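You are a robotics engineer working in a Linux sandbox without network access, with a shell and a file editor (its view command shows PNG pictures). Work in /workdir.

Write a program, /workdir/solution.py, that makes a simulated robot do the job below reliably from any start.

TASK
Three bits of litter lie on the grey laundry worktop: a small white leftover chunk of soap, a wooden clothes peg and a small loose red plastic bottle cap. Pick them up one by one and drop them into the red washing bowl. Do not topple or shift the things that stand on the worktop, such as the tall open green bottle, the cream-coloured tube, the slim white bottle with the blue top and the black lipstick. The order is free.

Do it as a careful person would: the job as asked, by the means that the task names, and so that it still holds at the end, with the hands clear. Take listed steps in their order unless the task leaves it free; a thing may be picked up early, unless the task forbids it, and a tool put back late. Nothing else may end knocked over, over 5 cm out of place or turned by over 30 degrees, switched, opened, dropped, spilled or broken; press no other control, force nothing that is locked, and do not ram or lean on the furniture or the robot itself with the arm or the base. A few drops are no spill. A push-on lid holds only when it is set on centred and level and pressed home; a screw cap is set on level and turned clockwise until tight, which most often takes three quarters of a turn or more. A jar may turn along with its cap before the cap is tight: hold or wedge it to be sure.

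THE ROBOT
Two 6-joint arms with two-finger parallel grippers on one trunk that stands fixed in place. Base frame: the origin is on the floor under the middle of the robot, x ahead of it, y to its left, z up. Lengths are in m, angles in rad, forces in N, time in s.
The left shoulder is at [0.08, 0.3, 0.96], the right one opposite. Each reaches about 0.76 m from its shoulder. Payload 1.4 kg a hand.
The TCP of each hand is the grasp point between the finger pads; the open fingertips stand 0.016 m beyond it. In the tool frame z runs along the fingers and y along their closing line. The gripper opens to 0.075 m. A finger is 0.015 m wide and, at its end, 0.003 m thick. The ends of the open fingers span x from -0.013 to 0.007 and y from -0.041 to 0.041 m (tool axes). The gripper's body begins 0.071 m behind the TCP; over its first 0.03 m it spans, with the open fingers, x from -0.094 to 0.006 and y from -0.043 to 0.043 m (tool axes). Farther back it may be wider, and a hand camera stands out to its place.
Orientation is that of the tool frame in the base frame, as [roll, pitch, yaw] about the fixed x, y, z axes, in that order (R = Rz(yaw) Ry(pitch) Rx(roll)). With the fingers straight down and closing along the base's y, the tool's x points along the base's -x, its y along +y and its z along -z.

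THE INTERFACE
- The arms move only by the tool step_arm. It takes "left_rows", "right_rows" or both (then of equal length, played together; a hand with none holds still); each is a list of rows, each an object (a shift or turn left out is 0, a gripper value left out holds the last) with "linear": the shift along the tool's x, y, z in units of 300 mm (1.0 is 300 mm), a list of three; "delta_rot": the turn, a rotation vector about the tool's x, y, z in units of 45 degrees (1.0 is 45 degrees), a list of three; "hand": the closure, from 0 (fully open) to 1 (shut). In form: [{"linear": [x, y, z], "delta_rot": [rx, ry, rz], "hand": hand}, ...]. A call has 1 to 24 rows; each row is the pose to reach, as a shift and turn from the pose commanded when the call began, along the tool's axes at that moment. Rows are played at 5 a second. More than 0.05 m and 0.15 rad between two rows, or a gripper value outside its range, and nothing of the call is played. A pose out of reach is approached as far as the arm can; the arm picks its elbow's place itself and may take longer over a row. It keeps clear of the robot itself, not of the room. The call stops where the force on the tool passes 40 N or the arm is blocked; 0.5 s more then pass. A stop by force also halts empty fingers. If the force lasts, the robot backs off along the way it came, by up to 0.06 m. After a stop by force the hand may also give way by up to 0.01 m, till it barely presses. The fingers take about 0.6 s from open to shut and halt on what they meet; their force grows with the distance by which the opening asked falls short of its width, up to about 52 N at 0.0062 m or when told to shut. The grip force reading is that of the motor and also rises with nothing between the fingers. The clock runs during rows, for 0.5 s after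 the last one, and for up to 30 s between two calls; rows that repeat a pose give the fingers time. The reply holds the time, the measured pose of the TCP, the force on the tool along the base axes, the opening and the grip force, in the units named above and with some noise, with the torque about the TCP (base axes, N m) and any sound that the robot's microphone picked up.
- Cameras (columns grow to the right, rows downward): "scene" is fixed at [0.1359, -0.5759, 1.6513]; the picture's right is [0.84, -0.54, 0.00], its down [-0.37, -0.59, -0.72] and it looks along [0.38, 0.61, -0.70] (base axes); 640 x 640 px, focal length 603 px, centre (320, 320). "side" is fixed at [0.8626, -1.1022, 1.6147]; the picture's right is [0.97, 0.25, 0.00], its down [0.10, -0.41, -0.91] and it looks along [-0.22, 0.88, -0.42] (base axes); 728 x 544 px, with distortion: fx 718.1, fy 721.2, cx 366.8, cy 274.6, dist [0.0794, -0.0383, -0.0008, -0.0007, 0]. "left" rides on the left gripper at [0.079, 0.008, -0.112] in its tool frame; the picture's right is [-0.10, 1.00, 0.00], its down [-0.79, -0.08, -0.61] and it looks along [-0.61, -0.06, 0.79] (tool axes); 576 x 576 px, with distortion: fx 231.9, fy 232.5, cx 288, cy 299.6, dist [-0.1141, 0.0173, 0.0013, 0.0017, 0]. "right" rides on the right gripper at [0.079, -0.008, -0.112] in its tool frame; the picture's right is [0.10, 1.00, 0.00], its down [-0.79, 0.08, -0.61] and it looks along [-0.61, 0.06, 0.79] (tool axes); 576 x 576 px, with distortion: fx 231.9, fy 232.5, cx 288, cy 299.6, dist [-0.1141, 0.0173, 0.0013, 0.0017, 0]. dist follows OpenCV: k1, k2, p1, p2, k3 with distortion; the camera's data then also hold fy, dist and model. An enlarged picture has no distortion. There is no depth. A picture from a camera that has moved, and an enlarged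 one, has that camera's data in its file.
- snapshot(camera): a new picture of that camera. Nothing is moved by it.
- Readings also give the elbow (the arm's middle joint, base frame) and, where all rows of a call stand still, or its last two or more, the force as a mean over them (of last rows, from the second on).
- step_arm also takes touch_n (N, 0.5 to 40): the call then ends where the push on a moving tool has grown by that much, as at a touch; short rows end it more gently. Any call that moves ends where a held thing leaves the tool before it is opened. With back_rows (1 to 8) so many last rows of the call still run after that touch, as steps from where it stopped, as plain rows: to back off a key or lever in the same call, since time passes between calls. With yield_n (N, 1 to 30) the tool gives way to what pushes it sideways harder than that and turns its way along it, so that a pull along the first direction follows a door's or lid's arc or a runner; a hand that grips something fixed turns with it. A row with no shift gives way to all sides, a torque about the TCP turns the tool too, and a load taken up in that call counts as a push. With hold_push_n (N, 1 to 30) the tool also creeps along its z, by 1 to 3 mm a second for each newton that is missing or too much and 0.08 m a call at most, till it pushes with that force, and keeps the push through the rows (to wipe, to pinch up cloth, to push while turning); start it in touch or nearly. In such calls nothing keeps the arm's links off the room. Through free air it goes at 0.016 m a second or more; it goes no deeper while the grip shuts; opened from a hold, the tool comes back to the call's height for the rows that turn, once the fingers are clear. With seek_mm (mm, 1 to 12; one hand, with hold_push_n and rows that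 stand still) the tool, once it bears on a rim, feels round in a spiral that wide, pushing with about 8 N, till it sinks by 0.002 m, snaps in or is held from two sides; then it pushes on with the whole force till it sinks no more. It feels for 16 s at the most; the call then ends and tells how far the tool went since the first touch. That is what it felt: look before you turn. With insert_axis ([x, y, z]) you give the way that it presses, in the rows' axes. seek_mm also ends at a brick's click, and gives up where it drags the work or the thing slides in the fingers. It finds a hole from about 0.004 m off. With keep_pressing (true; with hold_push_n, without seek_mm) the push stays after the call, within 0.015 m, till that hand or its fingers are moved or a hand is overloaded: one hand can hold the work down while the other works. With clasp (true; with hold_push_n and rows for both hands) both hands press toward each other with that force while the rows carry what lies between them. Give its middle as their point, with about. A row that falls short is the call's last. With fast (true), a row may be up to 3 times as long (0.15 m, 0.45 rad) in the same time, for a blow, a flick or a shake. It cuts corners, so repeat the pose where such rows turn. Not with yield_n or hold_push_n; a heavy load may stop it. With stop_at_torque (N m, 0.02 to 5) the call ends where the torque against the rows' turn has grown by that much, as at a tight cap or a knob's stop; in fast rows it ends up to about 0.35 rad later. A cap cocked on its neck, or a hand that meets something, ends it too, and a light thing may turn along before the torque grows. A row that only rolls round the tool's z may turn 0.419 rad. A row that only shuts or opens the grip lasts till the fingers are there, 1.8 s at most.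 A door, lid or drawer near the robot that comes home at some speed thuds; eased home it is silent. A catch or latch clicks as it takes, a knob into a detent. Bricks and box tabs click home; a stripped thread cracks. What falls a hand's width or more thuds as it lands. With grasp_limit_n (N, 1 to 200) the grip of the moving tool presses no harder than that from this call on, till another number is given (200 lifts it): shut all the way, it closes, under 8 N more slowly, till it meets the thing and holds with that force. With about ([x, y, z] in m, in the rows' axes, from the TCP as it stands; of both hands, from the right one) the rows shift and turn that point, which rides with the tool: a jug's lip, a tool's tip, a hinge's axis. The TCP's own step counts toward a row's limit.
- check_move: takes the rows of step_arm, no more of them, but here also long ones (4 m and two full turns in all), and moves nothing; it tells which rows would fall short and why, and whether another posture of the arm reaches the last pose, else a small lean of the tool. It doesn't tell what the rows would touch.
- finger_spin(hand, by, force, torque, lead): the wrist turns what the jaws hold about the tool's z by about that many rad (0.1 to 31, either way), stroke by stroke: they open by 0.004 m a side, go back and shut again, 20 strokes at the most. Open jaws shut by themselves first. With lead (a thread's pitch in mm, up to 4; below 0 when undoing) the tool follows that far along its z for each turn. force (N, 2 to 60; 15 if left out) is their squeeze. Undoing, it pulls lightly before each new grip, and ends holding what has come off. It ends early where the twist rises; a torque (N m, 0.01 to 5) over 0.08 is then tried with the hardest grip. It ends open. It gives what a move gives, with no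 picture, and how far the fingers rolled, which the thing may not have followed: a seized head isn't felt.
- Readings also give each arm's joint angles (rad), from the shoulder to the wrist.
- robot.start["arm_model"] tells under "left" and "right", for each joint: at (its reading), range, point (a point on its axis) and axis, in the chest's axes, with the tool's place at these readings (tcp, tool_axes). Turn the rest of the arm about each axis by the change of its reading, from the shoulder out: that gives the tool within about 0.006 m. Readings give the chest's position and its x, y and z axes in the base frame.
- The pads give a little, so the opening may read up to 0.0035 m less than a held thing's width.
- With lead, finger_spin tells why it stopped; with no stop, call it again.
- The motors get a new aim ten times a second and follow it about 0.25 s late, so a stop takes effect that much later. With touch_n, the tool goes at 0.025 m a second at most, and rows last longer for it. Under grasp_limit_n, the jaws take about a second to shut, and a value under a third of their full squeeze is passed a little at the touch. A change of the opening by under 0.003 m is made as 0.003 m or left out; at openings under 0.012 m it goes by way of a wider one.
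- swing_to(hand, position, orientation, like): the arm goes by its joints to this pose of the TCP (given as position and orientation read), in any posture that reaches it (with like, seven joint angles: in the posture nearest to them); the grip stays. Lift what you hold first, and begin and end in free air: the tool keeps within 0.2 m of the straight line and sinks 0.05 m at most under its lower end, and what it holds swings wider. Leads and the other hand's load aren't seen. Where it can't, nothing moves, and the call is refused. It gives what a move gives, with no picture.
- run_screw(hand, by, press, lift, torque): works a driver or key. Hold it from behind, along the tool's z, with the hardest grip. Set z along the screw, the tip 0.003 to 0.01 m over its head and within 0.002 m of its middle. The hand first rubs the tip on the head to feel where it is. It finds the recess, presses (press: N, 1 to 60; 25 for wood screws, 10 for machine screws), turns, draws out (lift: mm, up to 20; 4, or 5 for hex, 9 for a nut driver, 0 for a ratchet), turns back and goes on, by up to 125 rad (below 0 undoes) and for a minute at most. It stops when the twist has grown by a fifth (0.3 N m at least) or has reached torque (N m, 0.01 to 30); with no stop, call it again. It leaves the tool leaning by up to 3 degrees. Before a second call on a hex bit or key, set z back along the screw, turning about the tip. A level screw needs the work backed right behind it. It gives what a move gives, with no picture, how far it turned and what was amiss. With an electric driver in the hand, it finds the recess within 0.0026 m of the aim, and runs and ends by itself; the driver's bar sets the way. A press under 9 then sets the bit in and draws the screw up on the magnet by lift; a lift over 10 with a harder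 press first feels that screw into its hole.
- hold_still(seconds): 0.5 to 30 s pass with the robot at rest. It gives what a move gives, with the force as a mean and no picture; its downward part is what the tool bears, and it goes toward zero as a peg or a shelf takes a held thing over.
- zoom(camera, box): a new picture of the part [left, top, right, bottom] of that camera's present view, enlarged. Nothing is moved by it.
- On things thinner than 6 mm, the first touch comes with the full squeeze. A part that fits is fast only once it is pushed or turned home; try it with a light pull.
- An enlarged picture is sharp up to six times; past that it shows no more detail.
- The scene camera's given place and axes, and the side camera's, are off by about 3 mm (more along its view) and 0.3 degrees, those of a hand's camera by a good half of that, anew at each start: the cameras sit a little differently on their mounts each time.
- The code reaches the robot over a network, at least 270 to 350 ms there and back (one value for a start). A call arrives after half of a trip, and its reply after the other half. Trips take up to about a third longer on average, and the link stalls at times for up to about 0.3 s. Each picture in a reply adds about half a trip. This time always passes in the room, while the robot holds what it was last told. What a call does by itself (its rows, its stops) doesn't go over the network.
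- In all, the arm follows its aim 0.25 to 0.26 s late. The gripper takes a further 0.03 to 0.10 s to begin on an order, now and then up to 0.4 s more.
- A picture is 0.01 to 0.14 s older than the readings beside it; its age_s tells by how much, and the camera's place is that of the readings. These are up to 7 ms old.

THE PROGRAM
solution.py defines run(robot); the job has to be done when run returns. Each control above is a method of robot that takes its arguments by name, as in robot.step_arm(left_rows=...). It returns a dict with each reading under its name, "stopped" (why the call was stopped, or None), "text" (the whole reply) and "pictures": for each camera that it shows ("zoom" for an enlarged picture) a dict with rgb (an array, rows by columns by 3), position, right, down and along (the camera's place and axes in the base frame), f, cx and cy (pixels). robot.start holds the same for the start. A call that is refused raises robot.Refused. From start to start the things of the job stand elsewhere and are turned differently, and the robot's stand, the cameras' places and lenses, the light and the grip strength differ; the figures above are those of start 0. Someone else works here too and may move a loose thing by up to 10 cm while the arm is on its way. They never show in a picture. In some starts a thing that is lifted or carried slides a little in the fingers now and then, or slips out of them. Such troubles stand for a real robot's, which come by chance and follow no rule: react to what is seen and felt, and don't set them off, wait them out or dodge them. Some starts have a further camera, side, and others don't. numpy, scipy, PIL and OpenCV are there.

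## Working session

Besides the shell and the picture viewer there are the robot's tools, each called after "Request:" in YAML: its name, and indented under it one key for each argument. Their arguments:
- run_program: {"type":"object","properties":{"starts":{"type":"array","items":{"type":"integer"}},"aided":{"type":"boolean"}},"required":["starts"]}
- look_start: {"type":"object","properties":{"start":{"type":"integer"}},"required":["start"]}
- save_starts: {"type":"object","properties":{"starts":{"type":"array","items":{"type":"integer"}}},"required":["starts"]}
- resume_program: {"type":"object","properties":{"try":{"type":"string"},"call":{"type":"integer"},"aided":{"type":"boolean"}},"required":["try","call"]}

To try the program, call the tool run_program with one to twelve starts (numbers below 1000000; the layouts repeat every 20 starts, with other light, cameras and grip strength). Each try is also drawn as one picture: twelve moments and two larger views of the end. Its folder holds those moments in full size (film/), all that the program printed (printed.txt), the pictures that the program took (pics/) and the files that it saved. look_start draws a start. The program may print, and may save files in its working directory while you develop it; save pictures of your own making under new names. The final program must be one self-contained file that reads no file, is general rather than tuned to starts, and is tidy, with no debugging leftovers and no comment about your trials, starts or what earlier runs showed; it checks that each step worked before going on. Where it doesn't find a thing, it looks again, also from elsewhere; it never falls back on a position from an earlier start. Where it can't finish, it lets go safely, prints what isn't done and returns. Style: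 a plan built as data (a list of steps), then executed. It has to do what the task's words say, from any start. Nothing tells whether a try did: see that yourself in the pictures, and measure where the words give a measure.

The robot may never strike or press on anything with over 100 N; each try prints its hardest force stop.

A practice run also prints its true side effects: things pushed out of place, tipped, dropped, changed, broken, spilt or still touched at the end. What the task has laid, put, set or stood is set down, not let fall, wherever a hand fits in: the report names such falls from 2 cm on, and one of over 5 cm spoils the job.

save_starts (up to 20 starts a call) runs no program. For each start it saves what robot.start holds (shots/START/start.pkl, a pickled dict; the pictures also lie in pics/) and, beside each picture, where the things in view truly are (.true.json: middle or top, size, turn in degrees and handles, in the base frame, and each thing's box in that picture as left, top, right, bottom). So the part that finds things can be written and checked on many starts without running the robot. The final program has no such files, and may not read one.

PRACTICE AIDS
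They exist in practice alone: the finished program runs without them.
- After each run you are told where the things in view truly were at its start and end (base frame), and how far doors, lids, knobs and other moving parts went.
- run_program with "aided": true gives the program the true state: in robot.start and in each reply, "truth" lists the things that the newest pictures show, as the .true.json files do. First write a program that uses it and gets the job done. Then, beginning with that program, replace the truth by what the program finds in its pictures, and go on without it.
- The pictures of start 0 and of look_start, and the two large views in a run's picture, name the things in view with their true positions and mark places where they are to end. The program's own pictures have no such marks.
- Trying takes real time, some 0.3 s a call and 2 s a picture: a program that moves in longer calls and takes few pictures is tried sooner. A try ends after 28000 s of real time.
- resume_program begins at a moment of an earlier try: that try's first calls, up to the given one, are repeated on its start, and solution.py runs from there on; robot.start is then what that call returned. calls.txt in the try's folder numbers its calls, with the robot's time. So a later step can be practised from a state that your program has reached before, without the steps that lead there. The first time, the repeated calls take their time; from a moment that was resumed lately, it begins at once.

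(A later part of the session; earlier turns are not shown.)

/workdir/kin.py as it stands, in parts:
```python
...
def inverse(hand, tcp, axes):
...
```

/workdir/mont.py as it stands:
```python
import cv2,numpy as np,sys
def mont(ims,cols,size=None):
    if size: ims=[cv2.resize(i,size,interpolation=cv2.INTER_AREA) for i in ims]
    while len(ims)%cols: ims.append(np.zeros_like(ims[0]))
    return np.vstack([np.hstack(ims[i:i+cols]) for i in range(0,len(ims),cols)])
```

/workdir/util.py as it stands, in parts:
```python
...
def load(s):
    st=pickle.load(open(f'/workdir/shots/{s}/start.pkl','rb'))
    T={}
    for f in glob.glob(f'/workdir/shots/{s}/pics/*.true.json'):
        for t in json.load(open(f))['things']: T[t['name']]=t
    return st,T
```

Request:
run_program:
  starts: [5,9]
  aided: true

```text
start 5: the program ran to its end; ended at 27 s after 14 calls; force stops 0; side effects: none; picture: runs/005_start5/film.png
truly, at the start (base frame, m): bar of soap middle [0.544, -0.11, 0.918], turned -153.0 degrees; washing bowl middle [0.78, 0.061, 0.95], turned -180.0 degrees; clothes peg middle [0.604, 0.153, 0.915], turned -15.0 degrees; lid middle [0.62, 0.201, 0.924], turned 180.0 degrees; hand cream tube middle [0.792, -0.26, 0.997], turned 53.0 degrees; conditioner bottle middle [0.906, -0.279, 0.981], turned -69.0 degrees; lipstick middle [0.64, 0.361, 0.935], turned 180.0 degrees; tumble dryer start button middle [0.582, -0.182, 0.76], slid to -0.0 (shut 0.0, open 0.002); lipstick cap middle [0.64, 0.361, 0.96], turned 180.0 degrees; tumble dryer water tank middle [0.656, 0.261, 0.768], slid to 0.0 (shut 0.0, open 0.2); scrubbing brush middle [0.608, 0.503, 0.952], turned -90.0 degrees; tumble dryer program dial middle [0.574, 0.078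, 0.776], turned to -0.0 degrees (shut 0.0, open 315.0); tumble dryer power button middle [0.582, -0.077, 0.76], slid to -0.0 (shut 0.0, open 0.002); washing machine power button middle [0.582, 0.529, 0.76], slid to -0.0 (shut 0.0, open 0.002); washing machine program dial middle [0.574, 0.684, 0.776], turned to -0.0 degrees (shut 0.0, open 315.0); kitchen scale tare button middle [0.582, 0.705, 0.929], slid to -0.0 (shut 0.0, open 0.002)
truly, at the end (base frame, m): bar of soap middle [0.544, -0.11, 0.918], turned -153.0 degrees; washing bowl middle [0.78, 0.061, 0.95], turned -180.0 degrees; clothes peg middle [0.604, 0.153, 0.915], turned -15.0 degrees; lid middle [0.62, 0.201, 0.924], turned 180.0 degrees; hand cream tube middle [0.792, -0.26, 0.997], turned 53.0 degrees; conditioner bottle middle [0.906, -0.279, 0.981], turned -69.0 degrees; lipstick middle [0.64, 0.361, 0.935], turned 180.0 degrees; lipstick cap middle [0.64, 0.361, 0.96], turned 180.0 degrees; tumble dryer water tank middle [0.656, 0.261, 0.768], slid to 0.0 (shut 0.0, open 0.2); tumble dryer program dial middle [0.574, 0.078, 0.776], turned to -0.0 degrees (shut 0.0, open 315.0); toilet cleaner bottle middle [0.821, 0.24, 1.041], turned 0.0 degrees; washing machine start button middle [0.582, 0.424, 0.76], slid to -0.0 (shut 0.0, open 0.002); scrubbing brush middle [0.608, 0.503, 0.952], turned -90.0 degrees; tumble dryer power button middle [0.582, -0.077, 0.76], slid to -0.0 (shut 0.0, open 0.002); washing machine power button middle [0.582, 0.529, 0.76], slid to -0.0 (shut 0.0, open 0.002); laundry liquid can middle [0.978, 0.291, 1.028], turned -90.0 degrees
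truly, parts that move: tumble dryer start button slides from 0 (shut) to 2 (open) mm: -0 at the start, -0 to -0 on the way, -0 at the end; tumble dryer water tank slides from 0 (shut) to 200 (open) mm: 0 at the start, 0 to 0 on the way, 0 at the end; tumble dryer program dial turns from 0 (shut) to 315 (open) degrees: -0 at the start, -0 to -0 on the way, -0 at the end; tumble dryer power button slides from 0 (shut) to 2 (open) mm: -0 at the start, -0 to -0 on the way, -0 at the end; washing machine power button slides from 0 (shut) to 2 (open) mm: -0 at the start, -0 to -0 on the way, -0 at the end; washing machine program dial turns from 0 (shut) to 315 (open) degrees: -0 at the start, -0 to -0 on the way, -0 at the end; kitchen scale tare button slides from 0 (shut) to 2 (open) mm: -0 at the start, -0 to -0 on the way, -0 at the end; washing machine start button slides from 0 (shut) to 2 (open) mm: -0 at the start, -0 to -0 on the way, -0 at the end
left [0.27 0.3  0.9 ] err [-0.7  0.3  0.4] [ 0.2  0.3 -0.2] [5.7, -0.9, -0.1] 2.5
right [ 0.27 -0.3   0.9 ] err [ 0.9  0.4 -0.7] [ 0.3  0.2 -0.1] [4.9, -0.9, 0.9] 2.5
left [0.19 0.5  0.95] err [-1.4 -1.5 -3. ] [-0.1 -0.4 -0. ] [-2.0, -5.3, -3.2] 6.5
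right [ 0.19 -0.5   0.95] err [-0.2  0.5  0.4] [-0.7 -0.2  0.3] [-1.3, 2.2, -0.8] 6.5
left [0.3 0.3 1.1] err [ 3.   2.7 -0.6] [-0.3  0.7  0.4] [-1.6, 1.9, -4.5] 11.4
right [ 0.3 -0.3  1.1] err [ 2.6 -3.1 -0.2] [ 0.3  0.4 -0.1] [-1.4, -1.1, -4.0] 11.4
left [0.45 0.2  1.16] err [-3.1 -0.4  4.7] [ 0.1 -0.8 -0.5] [-1.3, 1.7, -0.6] 15.2
right [ 0.45 -0.2   1.16] err [-3.3  0.5  4.1] [-0.  -0.4  0. ] [3.7, 1.0, 6.9] 15.2
right [ 0.3 -0.3  1.1] err [ 0.9  1.3 -0.6] [-0.   0.3 -0.1] [2.4, 1.3, 3.9] 19.9
left [0.6   0.201 0.974] err [-0.5 -1.6  6.3] [-0.  -0.1  0.4] [7.2, -1.0, 4.3] 22.9
left [0.6   0.201 0.984] err [  0.6   1.  -13.3] [ 0.   1.2 -0.1] [3.2, -1.2, 0.2] 25.9

start 9: the program ran to its end; ended at 28 s after 14 calls; force stops 0; side effects: none; picture: runs/005_start9/film.png
truly, at the start (base frame, m): bar of soap middle [0.703, -0.257, 0.918], turned -177.0 degrees; washing bowl middle [0.73, -0.073, 0.95], turned -180.0 degrees; clothes peg middle [0.484, -0.162, 0.915], turned -73.0 degrees; lid middle [0.57, 0.067, 0.924], turned 180.0 degrees; hand cream tube middle [0.529, -0.385, 0.997], turned 30.0 degrees; conditioner bottle middle [0.713, -0.422, 0.981], turned -42.0 degrees; lipstick middle [0.59, 0.227, 0.935], turned 180.0 degrees; tumble dryer start button middle [0.532, -0.232, 0.76], slid to -0.0 (shut 0.0, open 0.002); washing machine start button middle [0.532, 0.374, 0.76], slid to -0.0 (shut 0.0, open 0.002); lipstick cap middle [0.59, 0.227, 0.96], turned 180.0 degrees; scrubbing brush middle [0.558, 0.453, 0.952], turned -90.0 degrees; tumble dryer power button middle [0.532, -0.127, 0.76], slid to -0.0 (shut 0.0, open 0.002); washing machine power button middle [0.532, 0.479, 0.76], slid to -0.0 (shut 0.0, open 0.002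); tumble dryer water tank middle [0.606, 0.211, 0.768], slid to 0.0 (shut 0.0, open 0.2); tumble dryer program dial middle [0.524, 0.028, 0.776], turned to -0.0 degrees (shut 0.0, open 315.0); washing machine program dial middle [0.524, 0.634, 0.776], turned to -0.0 degrees (shut 0.0, open 315.0)
truly, at the end (base frame, m): bar of soap middle [0.703, -0.257, 0.918], turned -177.0 degrees; washing bowl middle [0.73, -0.073, 0.95], turned -180.0 degrees; clothes peg middle [0.484, -0.162, 0.915], turned -73.0 degrees; lid middle [0.57, 0.067, 0.924], turned 180.0 degrees; hand cream tube middle [0.529, -0.385, 0.997], turned 30.0 degrees; conditioner bottle middle [0.713, -0.422, 0.981], turned -42.0 degrees; lipstick middle [0.59, 0.227, 0.935], turned 180.0 degrees; lipstick cap middle [0.59, 0.227, 0.96], turned 180.0 degrees; tumble dryer program dial middle [0.524, 0.028, 0.776], turned to -0.0 degrees (shut 0.0, open 315.0); toilet cleaner bottle middle [0.738, 0.211, 1.041], turned 148.0 degrees; tumble dryer water tank middle [0.606, 0.211, 0.768], slid to 0.0 (shut 0.0, open 0.2); tumble dryer power button middle [0.532, -0.127, 0.76], slid to -0.0 (shut 0.0, open 0.002); tumble dryer start button middle [0.532, -0.232, 0.76], slid to -0.0 (shut 0.0, open 0.002); washing machine start button middle [0.532, 0.374, 0.76], slid to -0.0 (shut 0.0, open 0.002); scrubbing brush middle [0.558, 0.453, 0.952], turned -90.0 degrees; laundry liquid can middle [0.928, 0.157, 1.028], turned -90.0 degrees
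truly, parts that move: tumble dryer start button slides from 0 (shut) to 2 (open) mm: -0 at the start, -0 to -0 on the way, -0 at the end; washing machine start button slides from 0 (shut) to 2 (open) mm: -0 at the start, -0 to -0 on the way, -0 at the end; tumble dryer power button slides from 0 (shut) to 2 (open) mm: -0 at the start, -0 to -0 on the way, -0 at the end; washing machine power button slides from 0 (shut) to 2 (open) mm: -0 at the start, -0 to -0 on the way, -0 at the end; tumble dryer water tank slides from 0 (shut) to 200 (open) mm: 0 at the start, 0 to 0 on the way, 0 at the end; tumble dryer program dial turns from 0 (shut) to 315 (open) degrees: -0 at the start, -0 to -0 on the way, -0 at the end; washing machine program dial turns from 0 (shut) to 315 (open) degrees: -0 at the start, -0 to -0 on the way, -0 at the end; kitchen scale tare button slides from 0 (shut) to 2 (open) mm: -0 at the start, -0 to -0 on the way, -0 at the end
left [0.27 0.3  0.9 ] err [ 1.   0.8 -0.4] [0.1 0.5 0. ] [3.9, 0.5, 0.8] 2.6
right [ 0.27 -0.3   0.9 ] err [ 1.2 -0.5 -0.4] [ 0.1  0.5 -0. ] [4.8, -0.6, 1.2] 2.6
left [0.19 0.5  0.95] err [-1.1 -1.5 -1.4] [ 0.2 -0.5 -0.1] [1.3, 2.5, 0.5] 6.8
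right [ 0.19 -0.5   0.95] err [-1.3  2.1  0.5] [-0.3 -0.5  0.1] [-1.1, 2.3, -0.6] 6.8
left [0.3 0.3 1.1] err [ 0.2  1.7 -1.4] [-0.4  0.5  0.4] [0.6, 0.4, -4.2] 11.9
right [ 0.3 -0.3  1.1] err [ 0.9 -5.  -3.5] [ 0.3  0.7 -0.1] [-0.7, -1.7, -5.5] 11.9
left [0.45 0.2  1.16] err [-1.3 -0.4  6.3] [-0.2 -0.9 -0.3] [-6.6, 2.8, -8.8] 15.8
right [ 0.45 -0.2   1.16] err [-2.7  1.1  6.6] [ 0.2 -0.9  0.1] [-3.1, -2.7, -3.0] 15.8
right [ 0.3 -0.3  1.1] err [1.5 2.7 0.7] [-0.4  0.3 -0. ] [-0.3, 0.1, 0.4] 20.8
left [0.55  0.067 0.974] err [-0.7  3.8  3.5] [-0.1 -0.   0.1] [0.3, 1.0, 3.6] 23.9
left [0.55  0.067 0.984] err [ -1.4  -3.2 -13.5] [ 0.6  1.2 -0. ] [7.8, -3.2, 3.0] 26.9
```

```bash
cd /workdir; python3 -c "
from mont import *; import pickle
ims=[]
for s in (5,9):
  log=pickle.load(open(f'runs/005_start{s}/log.pkl','rb'))
  ims+=[list(r['pictures'].values())[0]['rgb'][...,::-1] for t,r in log if t=='survey' or (t=='park' and 'scene' in r['pictures'])]
cv2.imwrite('/tmp/a.png',mont(ims,3,(520,520)))
"
```

```text
(no output)
```

View /tmp/a.png

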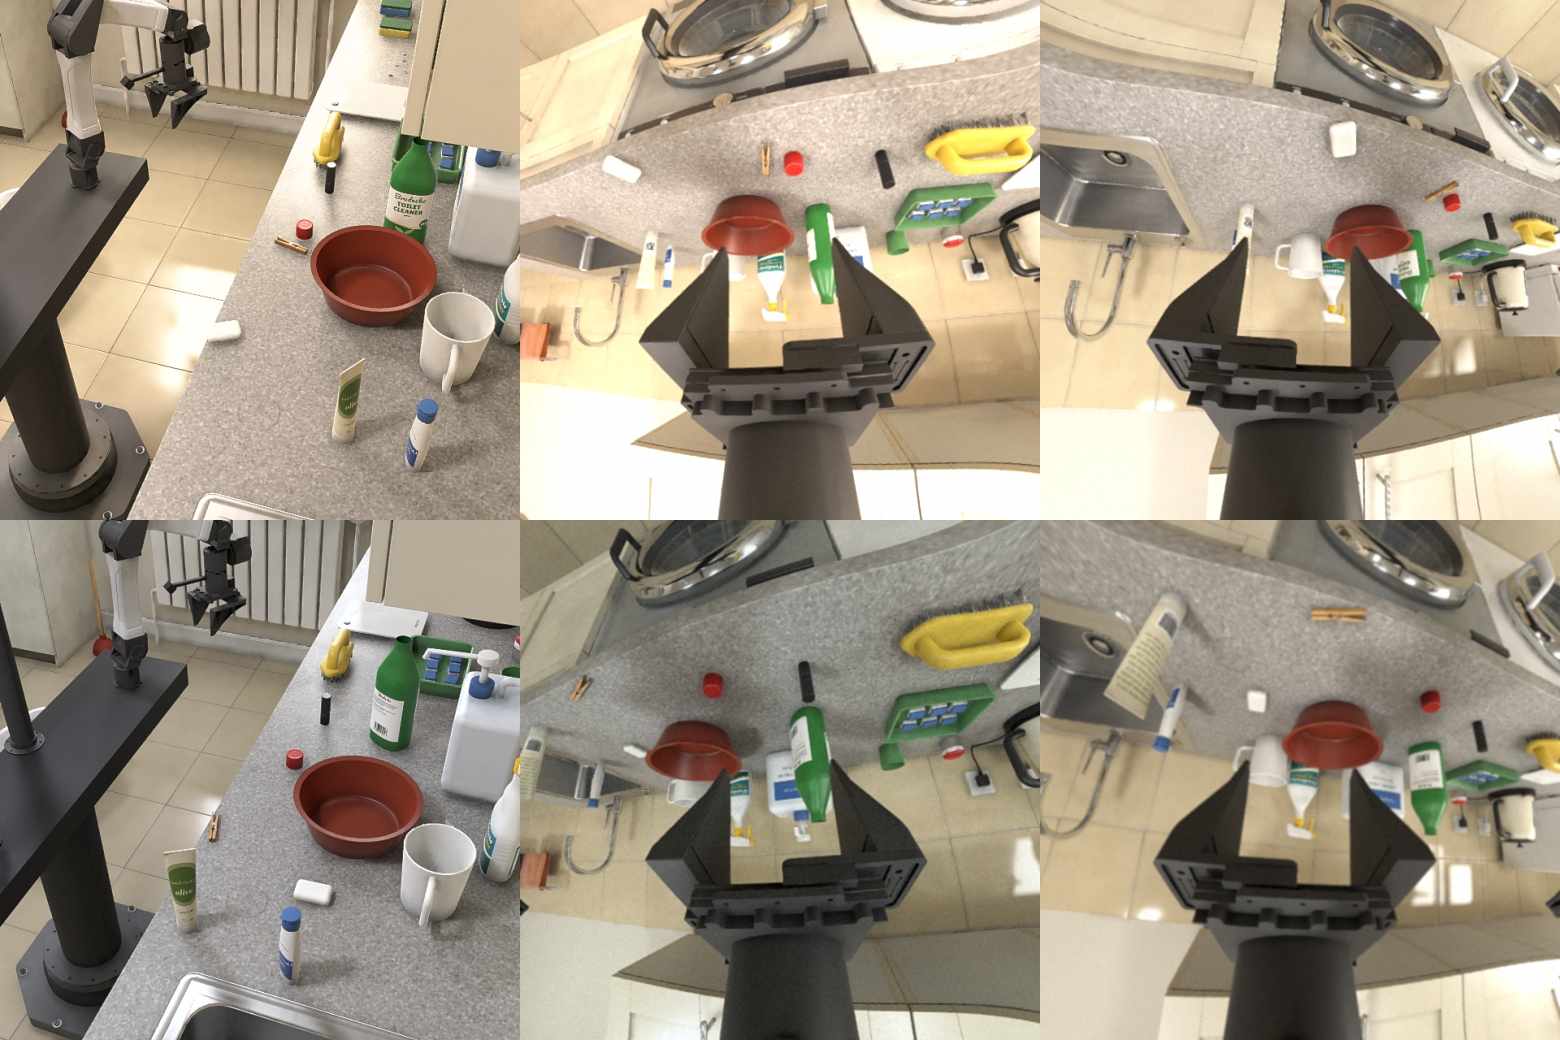

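```bash
cd /workdir; cat > cam.py <<'E'
import numpy as np, cv2
from scipy.spatial.transform import Rotation
TOP = 0.91
class View:
    def __init__(self, picture):
        self.rgb = np.ascontiguousarray(picture["rgb"])
        self.position = np.array(picture["position"], float)
        self.axes = Rotation.from_matrix(np.array([picture[k] for k in ("right", "down", "along")]).T).as_matrix()
        self.focal = np.array([picture["f"], picture.get("fy", picture["f"])])
        self.centre = np.array([picture["cx"], picture["cy"]]) - 0.5
        self.lens = np.array(picture.get("dist", np.zeros(5)), float)
        self.grey = cv2.cvtColor(self.rgb, cv2.COLOR_RGB2GRAY).astype(np.float32)
    def project(self, points):
        local = (points - self.position) @ self.axes
        depth = np.maximum(local[..., 2], 1e-6)
        x, y = local[..., 0] / depth, local[..., 1] / depth
        r2 = x * x + y * y
        k1, k2, p1, p2, k3 = self.lens
        gain = 1 + r2 * (k1 + r2 * (k2 + r2 * k3))
        flat = np.stack([x * gain + 2 * p1 * x * y + p2 * (r2 + 2 * x * x), y * gain + 2 * p2 * x * y + p1 * (r2 + 2 * y * y)], -1)
        return np.where((r2 < 4)[..., None], flat * self.focal + self.centre, -1e4)
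    def sample(self, image, points, outside=np.nan):
        pixels = self.project(points).astype(np.float32)
        flat = pixels.reshape(-1, pixels.shape[-2], 2)
        return cv2.remap(image, flat, None, cv2.INTER_LINEAR, borderValue=(outside,) * 4).reshape(points.shape[:-1] + image.shape[2:])
def plane(low, high, step, z=TOP):
    x, y = np.meshgrid(np.arange(low[0], high[0], step), np.arange(low[1], high[1], step), indexing="ij")
    return np.stack([x, y, np.full_like(x, z)], -1)
def blur(image, sigma): return cv2.GaussianBlur(image, (0, 0), sigma)
def speckle(view, points, s1=0.8, s2=3.0):
    grey = view.sample(view.grey, points)
    seen = np.isfinite(grey)
    grey = np.nan_to_num(grey, nan=128.0)
    band = blur(grey, s1) - blur(grey, s2)
    return band / np.sqrt(blur(band * band, 4) + 0.3) * seen, seen
def match_patches(view, reference, reach, edge=0.46):
    height = view.position[2] - TOP
    step = max(0.001, height / 150)
    span = min(1.9 * height, 0.42) + 0.05
    points = plane(view.position - span - reach, view.position + span + reach, step)
    points = points[points[:, 0, 0] > edge - reach - 0.01]
    own, seen = speckle(view, points)
    theirs, _ = speckle(reference, points)
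    half, slack = 12, int(reach / step) + 1
    usable = seen & (points[..., 0] > edge) & (np.linalg.norm(points[..., :2] - view.position[:2], axis=-1) < span)
    usable = cv2.erode(usable.astype(np.uint8), np.ones((2 * half + 1,) * 2), borderValue=0)
    spots, shifts, scores = [], [], []
    wide = half + slack
    for i in range(wide, own.shape[0] - wide, half):
        for j in range(wide, own.shape[1] - wide, half):
            if not usable[i, j]: continue
            score = cv2.matchTemplate(theirs[i - wide:i + wide + 1, j - wide:j + wide + 1], own[i - half:i + half + 1, j - half:j + half + 1], cv2.TM_CCOEFF_NORMED)
            _, best, _, (b, a) = cv2.minMaxLoc(score)
            if best > 0.35 and 0 < a < 2 * slack and 0 < b < 2 * slack:
                before, after = score[[a - 1, a], [b, b - 1]], score[[a + 1, a], [b, b + 1]]
                peak = [a, b] + 0.5 * (before - after) / (before + after - 2 * best - 1e-6)
                spots.append(points[i, j]); shifts.append((peak - slack) * step); scores.append(best)
    return np.reshape(spots, (-1, 3)), np.reshape(shifts, (-1, 2)), np.array(scores), step
def register(view, reference, verbose=None):
    rng = np.random.default_rng(0)
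    height = view.position[2] - TOP
    prior = np.diag(1 / np.array([0.06] * 3 + [0.012] * 3) ** 2)
    for reach, slack in ((0.02 + 0.2 * height, 2.0), (0.006 + 0.03 * height, 1.0), (0.004, 0.7)):
        spots, shifts, scores, step = match_patches(view, reference, reach)
        if len(spots) < 8: return False
        rays = spots - view.position
        slide = np.concatenate([np.broadcast_to(np.eye(2), (len(rays), 2, 2)), -rays[:, :2, None] / rays[:, 2:, None]], -1)
        jac = np.concatenate([slide @ np.cross(np.eye(3), rays[:, None]).transpose(0, 2, 1), slide], -1)
        def solve(picks):
            a, b = jac[picks].reshape(len(picks), -1, 6), shifts[picks].reshape(len(picks), -1, 1)
            at = a.transpose(0, 2, 1)
            fits = np.linalg.solve(at @ a + prior * (0.5 * step) ** 2, at @ b)[..., 0]
            return fits, np.linalg.norm(np.einsum("nij,mj->mni", jac, fits) - shifts, axis=-1) < slack * step
        weights = (scores - 0.3) ** 2
        _, agree = solve(rng.choice(len(spots), (3000, 3), p=weights / weights.sum()))
        agree = agree[np.argmax(agree @ weights)]
        for _ in range(3):
            if agree.sum() < 4: return False
            (fit,), (agree,) = solve(np.flatnonzero(agree)[None])
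        view.axes = Rotation.from_rotvec(fit[:3]).as_matrix() @ view.axes
        view.position = view.position + fit[3:]
        if verbose is not None: verbose.append((len(spots), int(agree.sum()), round(float(np.median(scores[agree])), 2)))
    return agree.sum() >= 12 and np.median(scores[agree]) > 0.55
E
cat > t_reg2.py <<'E'
from cam import *; from kin import *; import pickle,sys,time,glob
for f in sorted(glob.glob(sys.argv[1])):
    log=pickle.load(open(f,'rb')); ref=View([r for t,r in log if t=='park'][0]['pictures']['scene']); print(f)
    for t,r in log[1:]:
        if 'left_position' in r: last=r
        for h in('left','right'):
            if h in r.get('pictures',{}):
                v=View(r['pictures'][h]); p0,R0=v.position,v.axes; info=[]; t0=time.time(); ok=register(v,ref,info)
                D=v.axes@R0.T; tcp=np.array(last[h+'_position']); R=Rotation.from_euler('xyz',last[h+'_orientation']).as_matrix(); true=v.position+D@(tcp-p0)
                print(t[:3],h[0],ok,info,'rot',np.degrees(Rotation.from_matrix(D).as_rotvec()).round(1),'d',((true-tcp)*1000).round(1),'dq',np.degrees(inverse(h,true,D@R)-inverse(h,tcp,R)).round(1),'%.1fs'%(time.time()-t0))
E
python3 t_reg2.py 'runs/005*/log.pkl'
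```

```text
runs/005_start5/log.pkl
sur l True [(213, 134, 0.7), (178, 150, 0.78), (166, 147, 0.79)] rot [-1.1 -0.   2. ] d [  0.2 -18.5  -7.9] dq [-2.9 -0.8  3.6 -2.8  2.1 -4.6] 0.4s
sur r True [(242, 196, 0.83), (220, 206, 0.9), (212, 206, 0.92)] rot [ 2.2  0.3 -0.2] d [ -2.2 -11.7  -4.3] dq [-2.9 -3.5  6.6 -3.4  3.4 -0.8] 0.3s
hov l True [(412, 304, 0.82), (310, 283, 0.9), (300, 279, 0.9)] rot [-1.   0.5  2. ] d [ -1.8 -20.8  -4.3] dq [-2.3  0.7 -0.3 -0.3  1.7 -4.1] 0.5s
hov l True [(222, 145, 0.74), (150, 135, 0.88), (144, 131, 0.91)] rot [-0.9  1.6  1.8] d [ -3.3 -22.1  -4.4] dq [-2.5  0.1  0.9 -1.5  1.7 -4.6] 0.3s
runs/005_start9/log.pkl
sur l True [(204, 144, 0.76), (130, 126, 0.82), (130, 127, 0.84)] rot [ 1.   1.5 -0.1] d [-8.3 19.1  2. ] dq [ 2.6 -0.5 -0.9  2.9 -1.1  2.5] 0.2s
sur r True [(234, 152, 0.79), (173, 146, 0.86), (153, 142, 0.87)] rot [-1.8 -0.1  0.6] d [-6.2  6.6  4.9] dq [ 2.1  1.1 -3.5  2.8 -2.4  0.2] 0.3s
hov l True [(384, 305, 0.84), (328, 305, 0.9), (313, 293, 0.91)] rot [ 1.5  1.3 -0.1] d [-5.3 20.8 -2.6] dq [ 1.7 -2.   3.3  0.4 -0.4  2. ] 0.5s
hov l True [(191, 159, 0.82), (170, 163, 0.9), (163, 159, 0.91)] rot [ 1.3  1.1 -0.2] d [-3.9 20.  -5. ] dq [ 1.9 -1.2  2.1  1.2 -0.7  2.2] 0.3s
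```

```bash
cd /workdir; cat > t_feat.py <<'E'
from cam import *; from util import *; from mont import *; import sys
def feats(rgb):
    L=np.log(rgb.astype(np.float32)+8); g=L.mean(-1)
    band=blur(g,0.8)-blur(g,2.0)
    rough=np.sqrt(cv2.blur(band*band,(5,5)))
    a=blur(L[...,0]-L[...,1],1.0); b=blur(L[...,1]-L[...,2],1.0)
    return g,rough,a,b
ims=[]
for s in map(int,sys.argv[1:]):
    st,T=load(s); v=View(st['pictures']['scene']); g,rough,a,b=feats(v.rgb)
    P=plane([0.53,-0.35],[0.72,0.3],0.005); med=lambda im:np.nanmedian(v.sample(im,P))
    print(s,med(rough),med(a),med(b),np.exp(med(g)))
    r=np.clip(128+70*np.log(rough/med(rough)+1e-3),0,255).astype(np.uint8)
    c=np.clip(np.stack([128-600*(b-med(b)),128+0*a,128+600*(a-med(a))],-1),0,255).astype(np.uint8)
    ims+=[v.rgb[...,::-1],cv2.cvtColor(r,cv2.COLOR_GRAY2BGR),c]
cv2.imwrite('/tmp/a.png',mont(ims,3,(500,500)))
E
python3 t_feat.py 5 11 13
```

```text
5 0.025117496 0.076748416 0.088170975 175.29613
11 0.026236309 0.13052544 0.09896806 170.69841
13 0.020196034 0.029998928 0.021266926 163.33305
```

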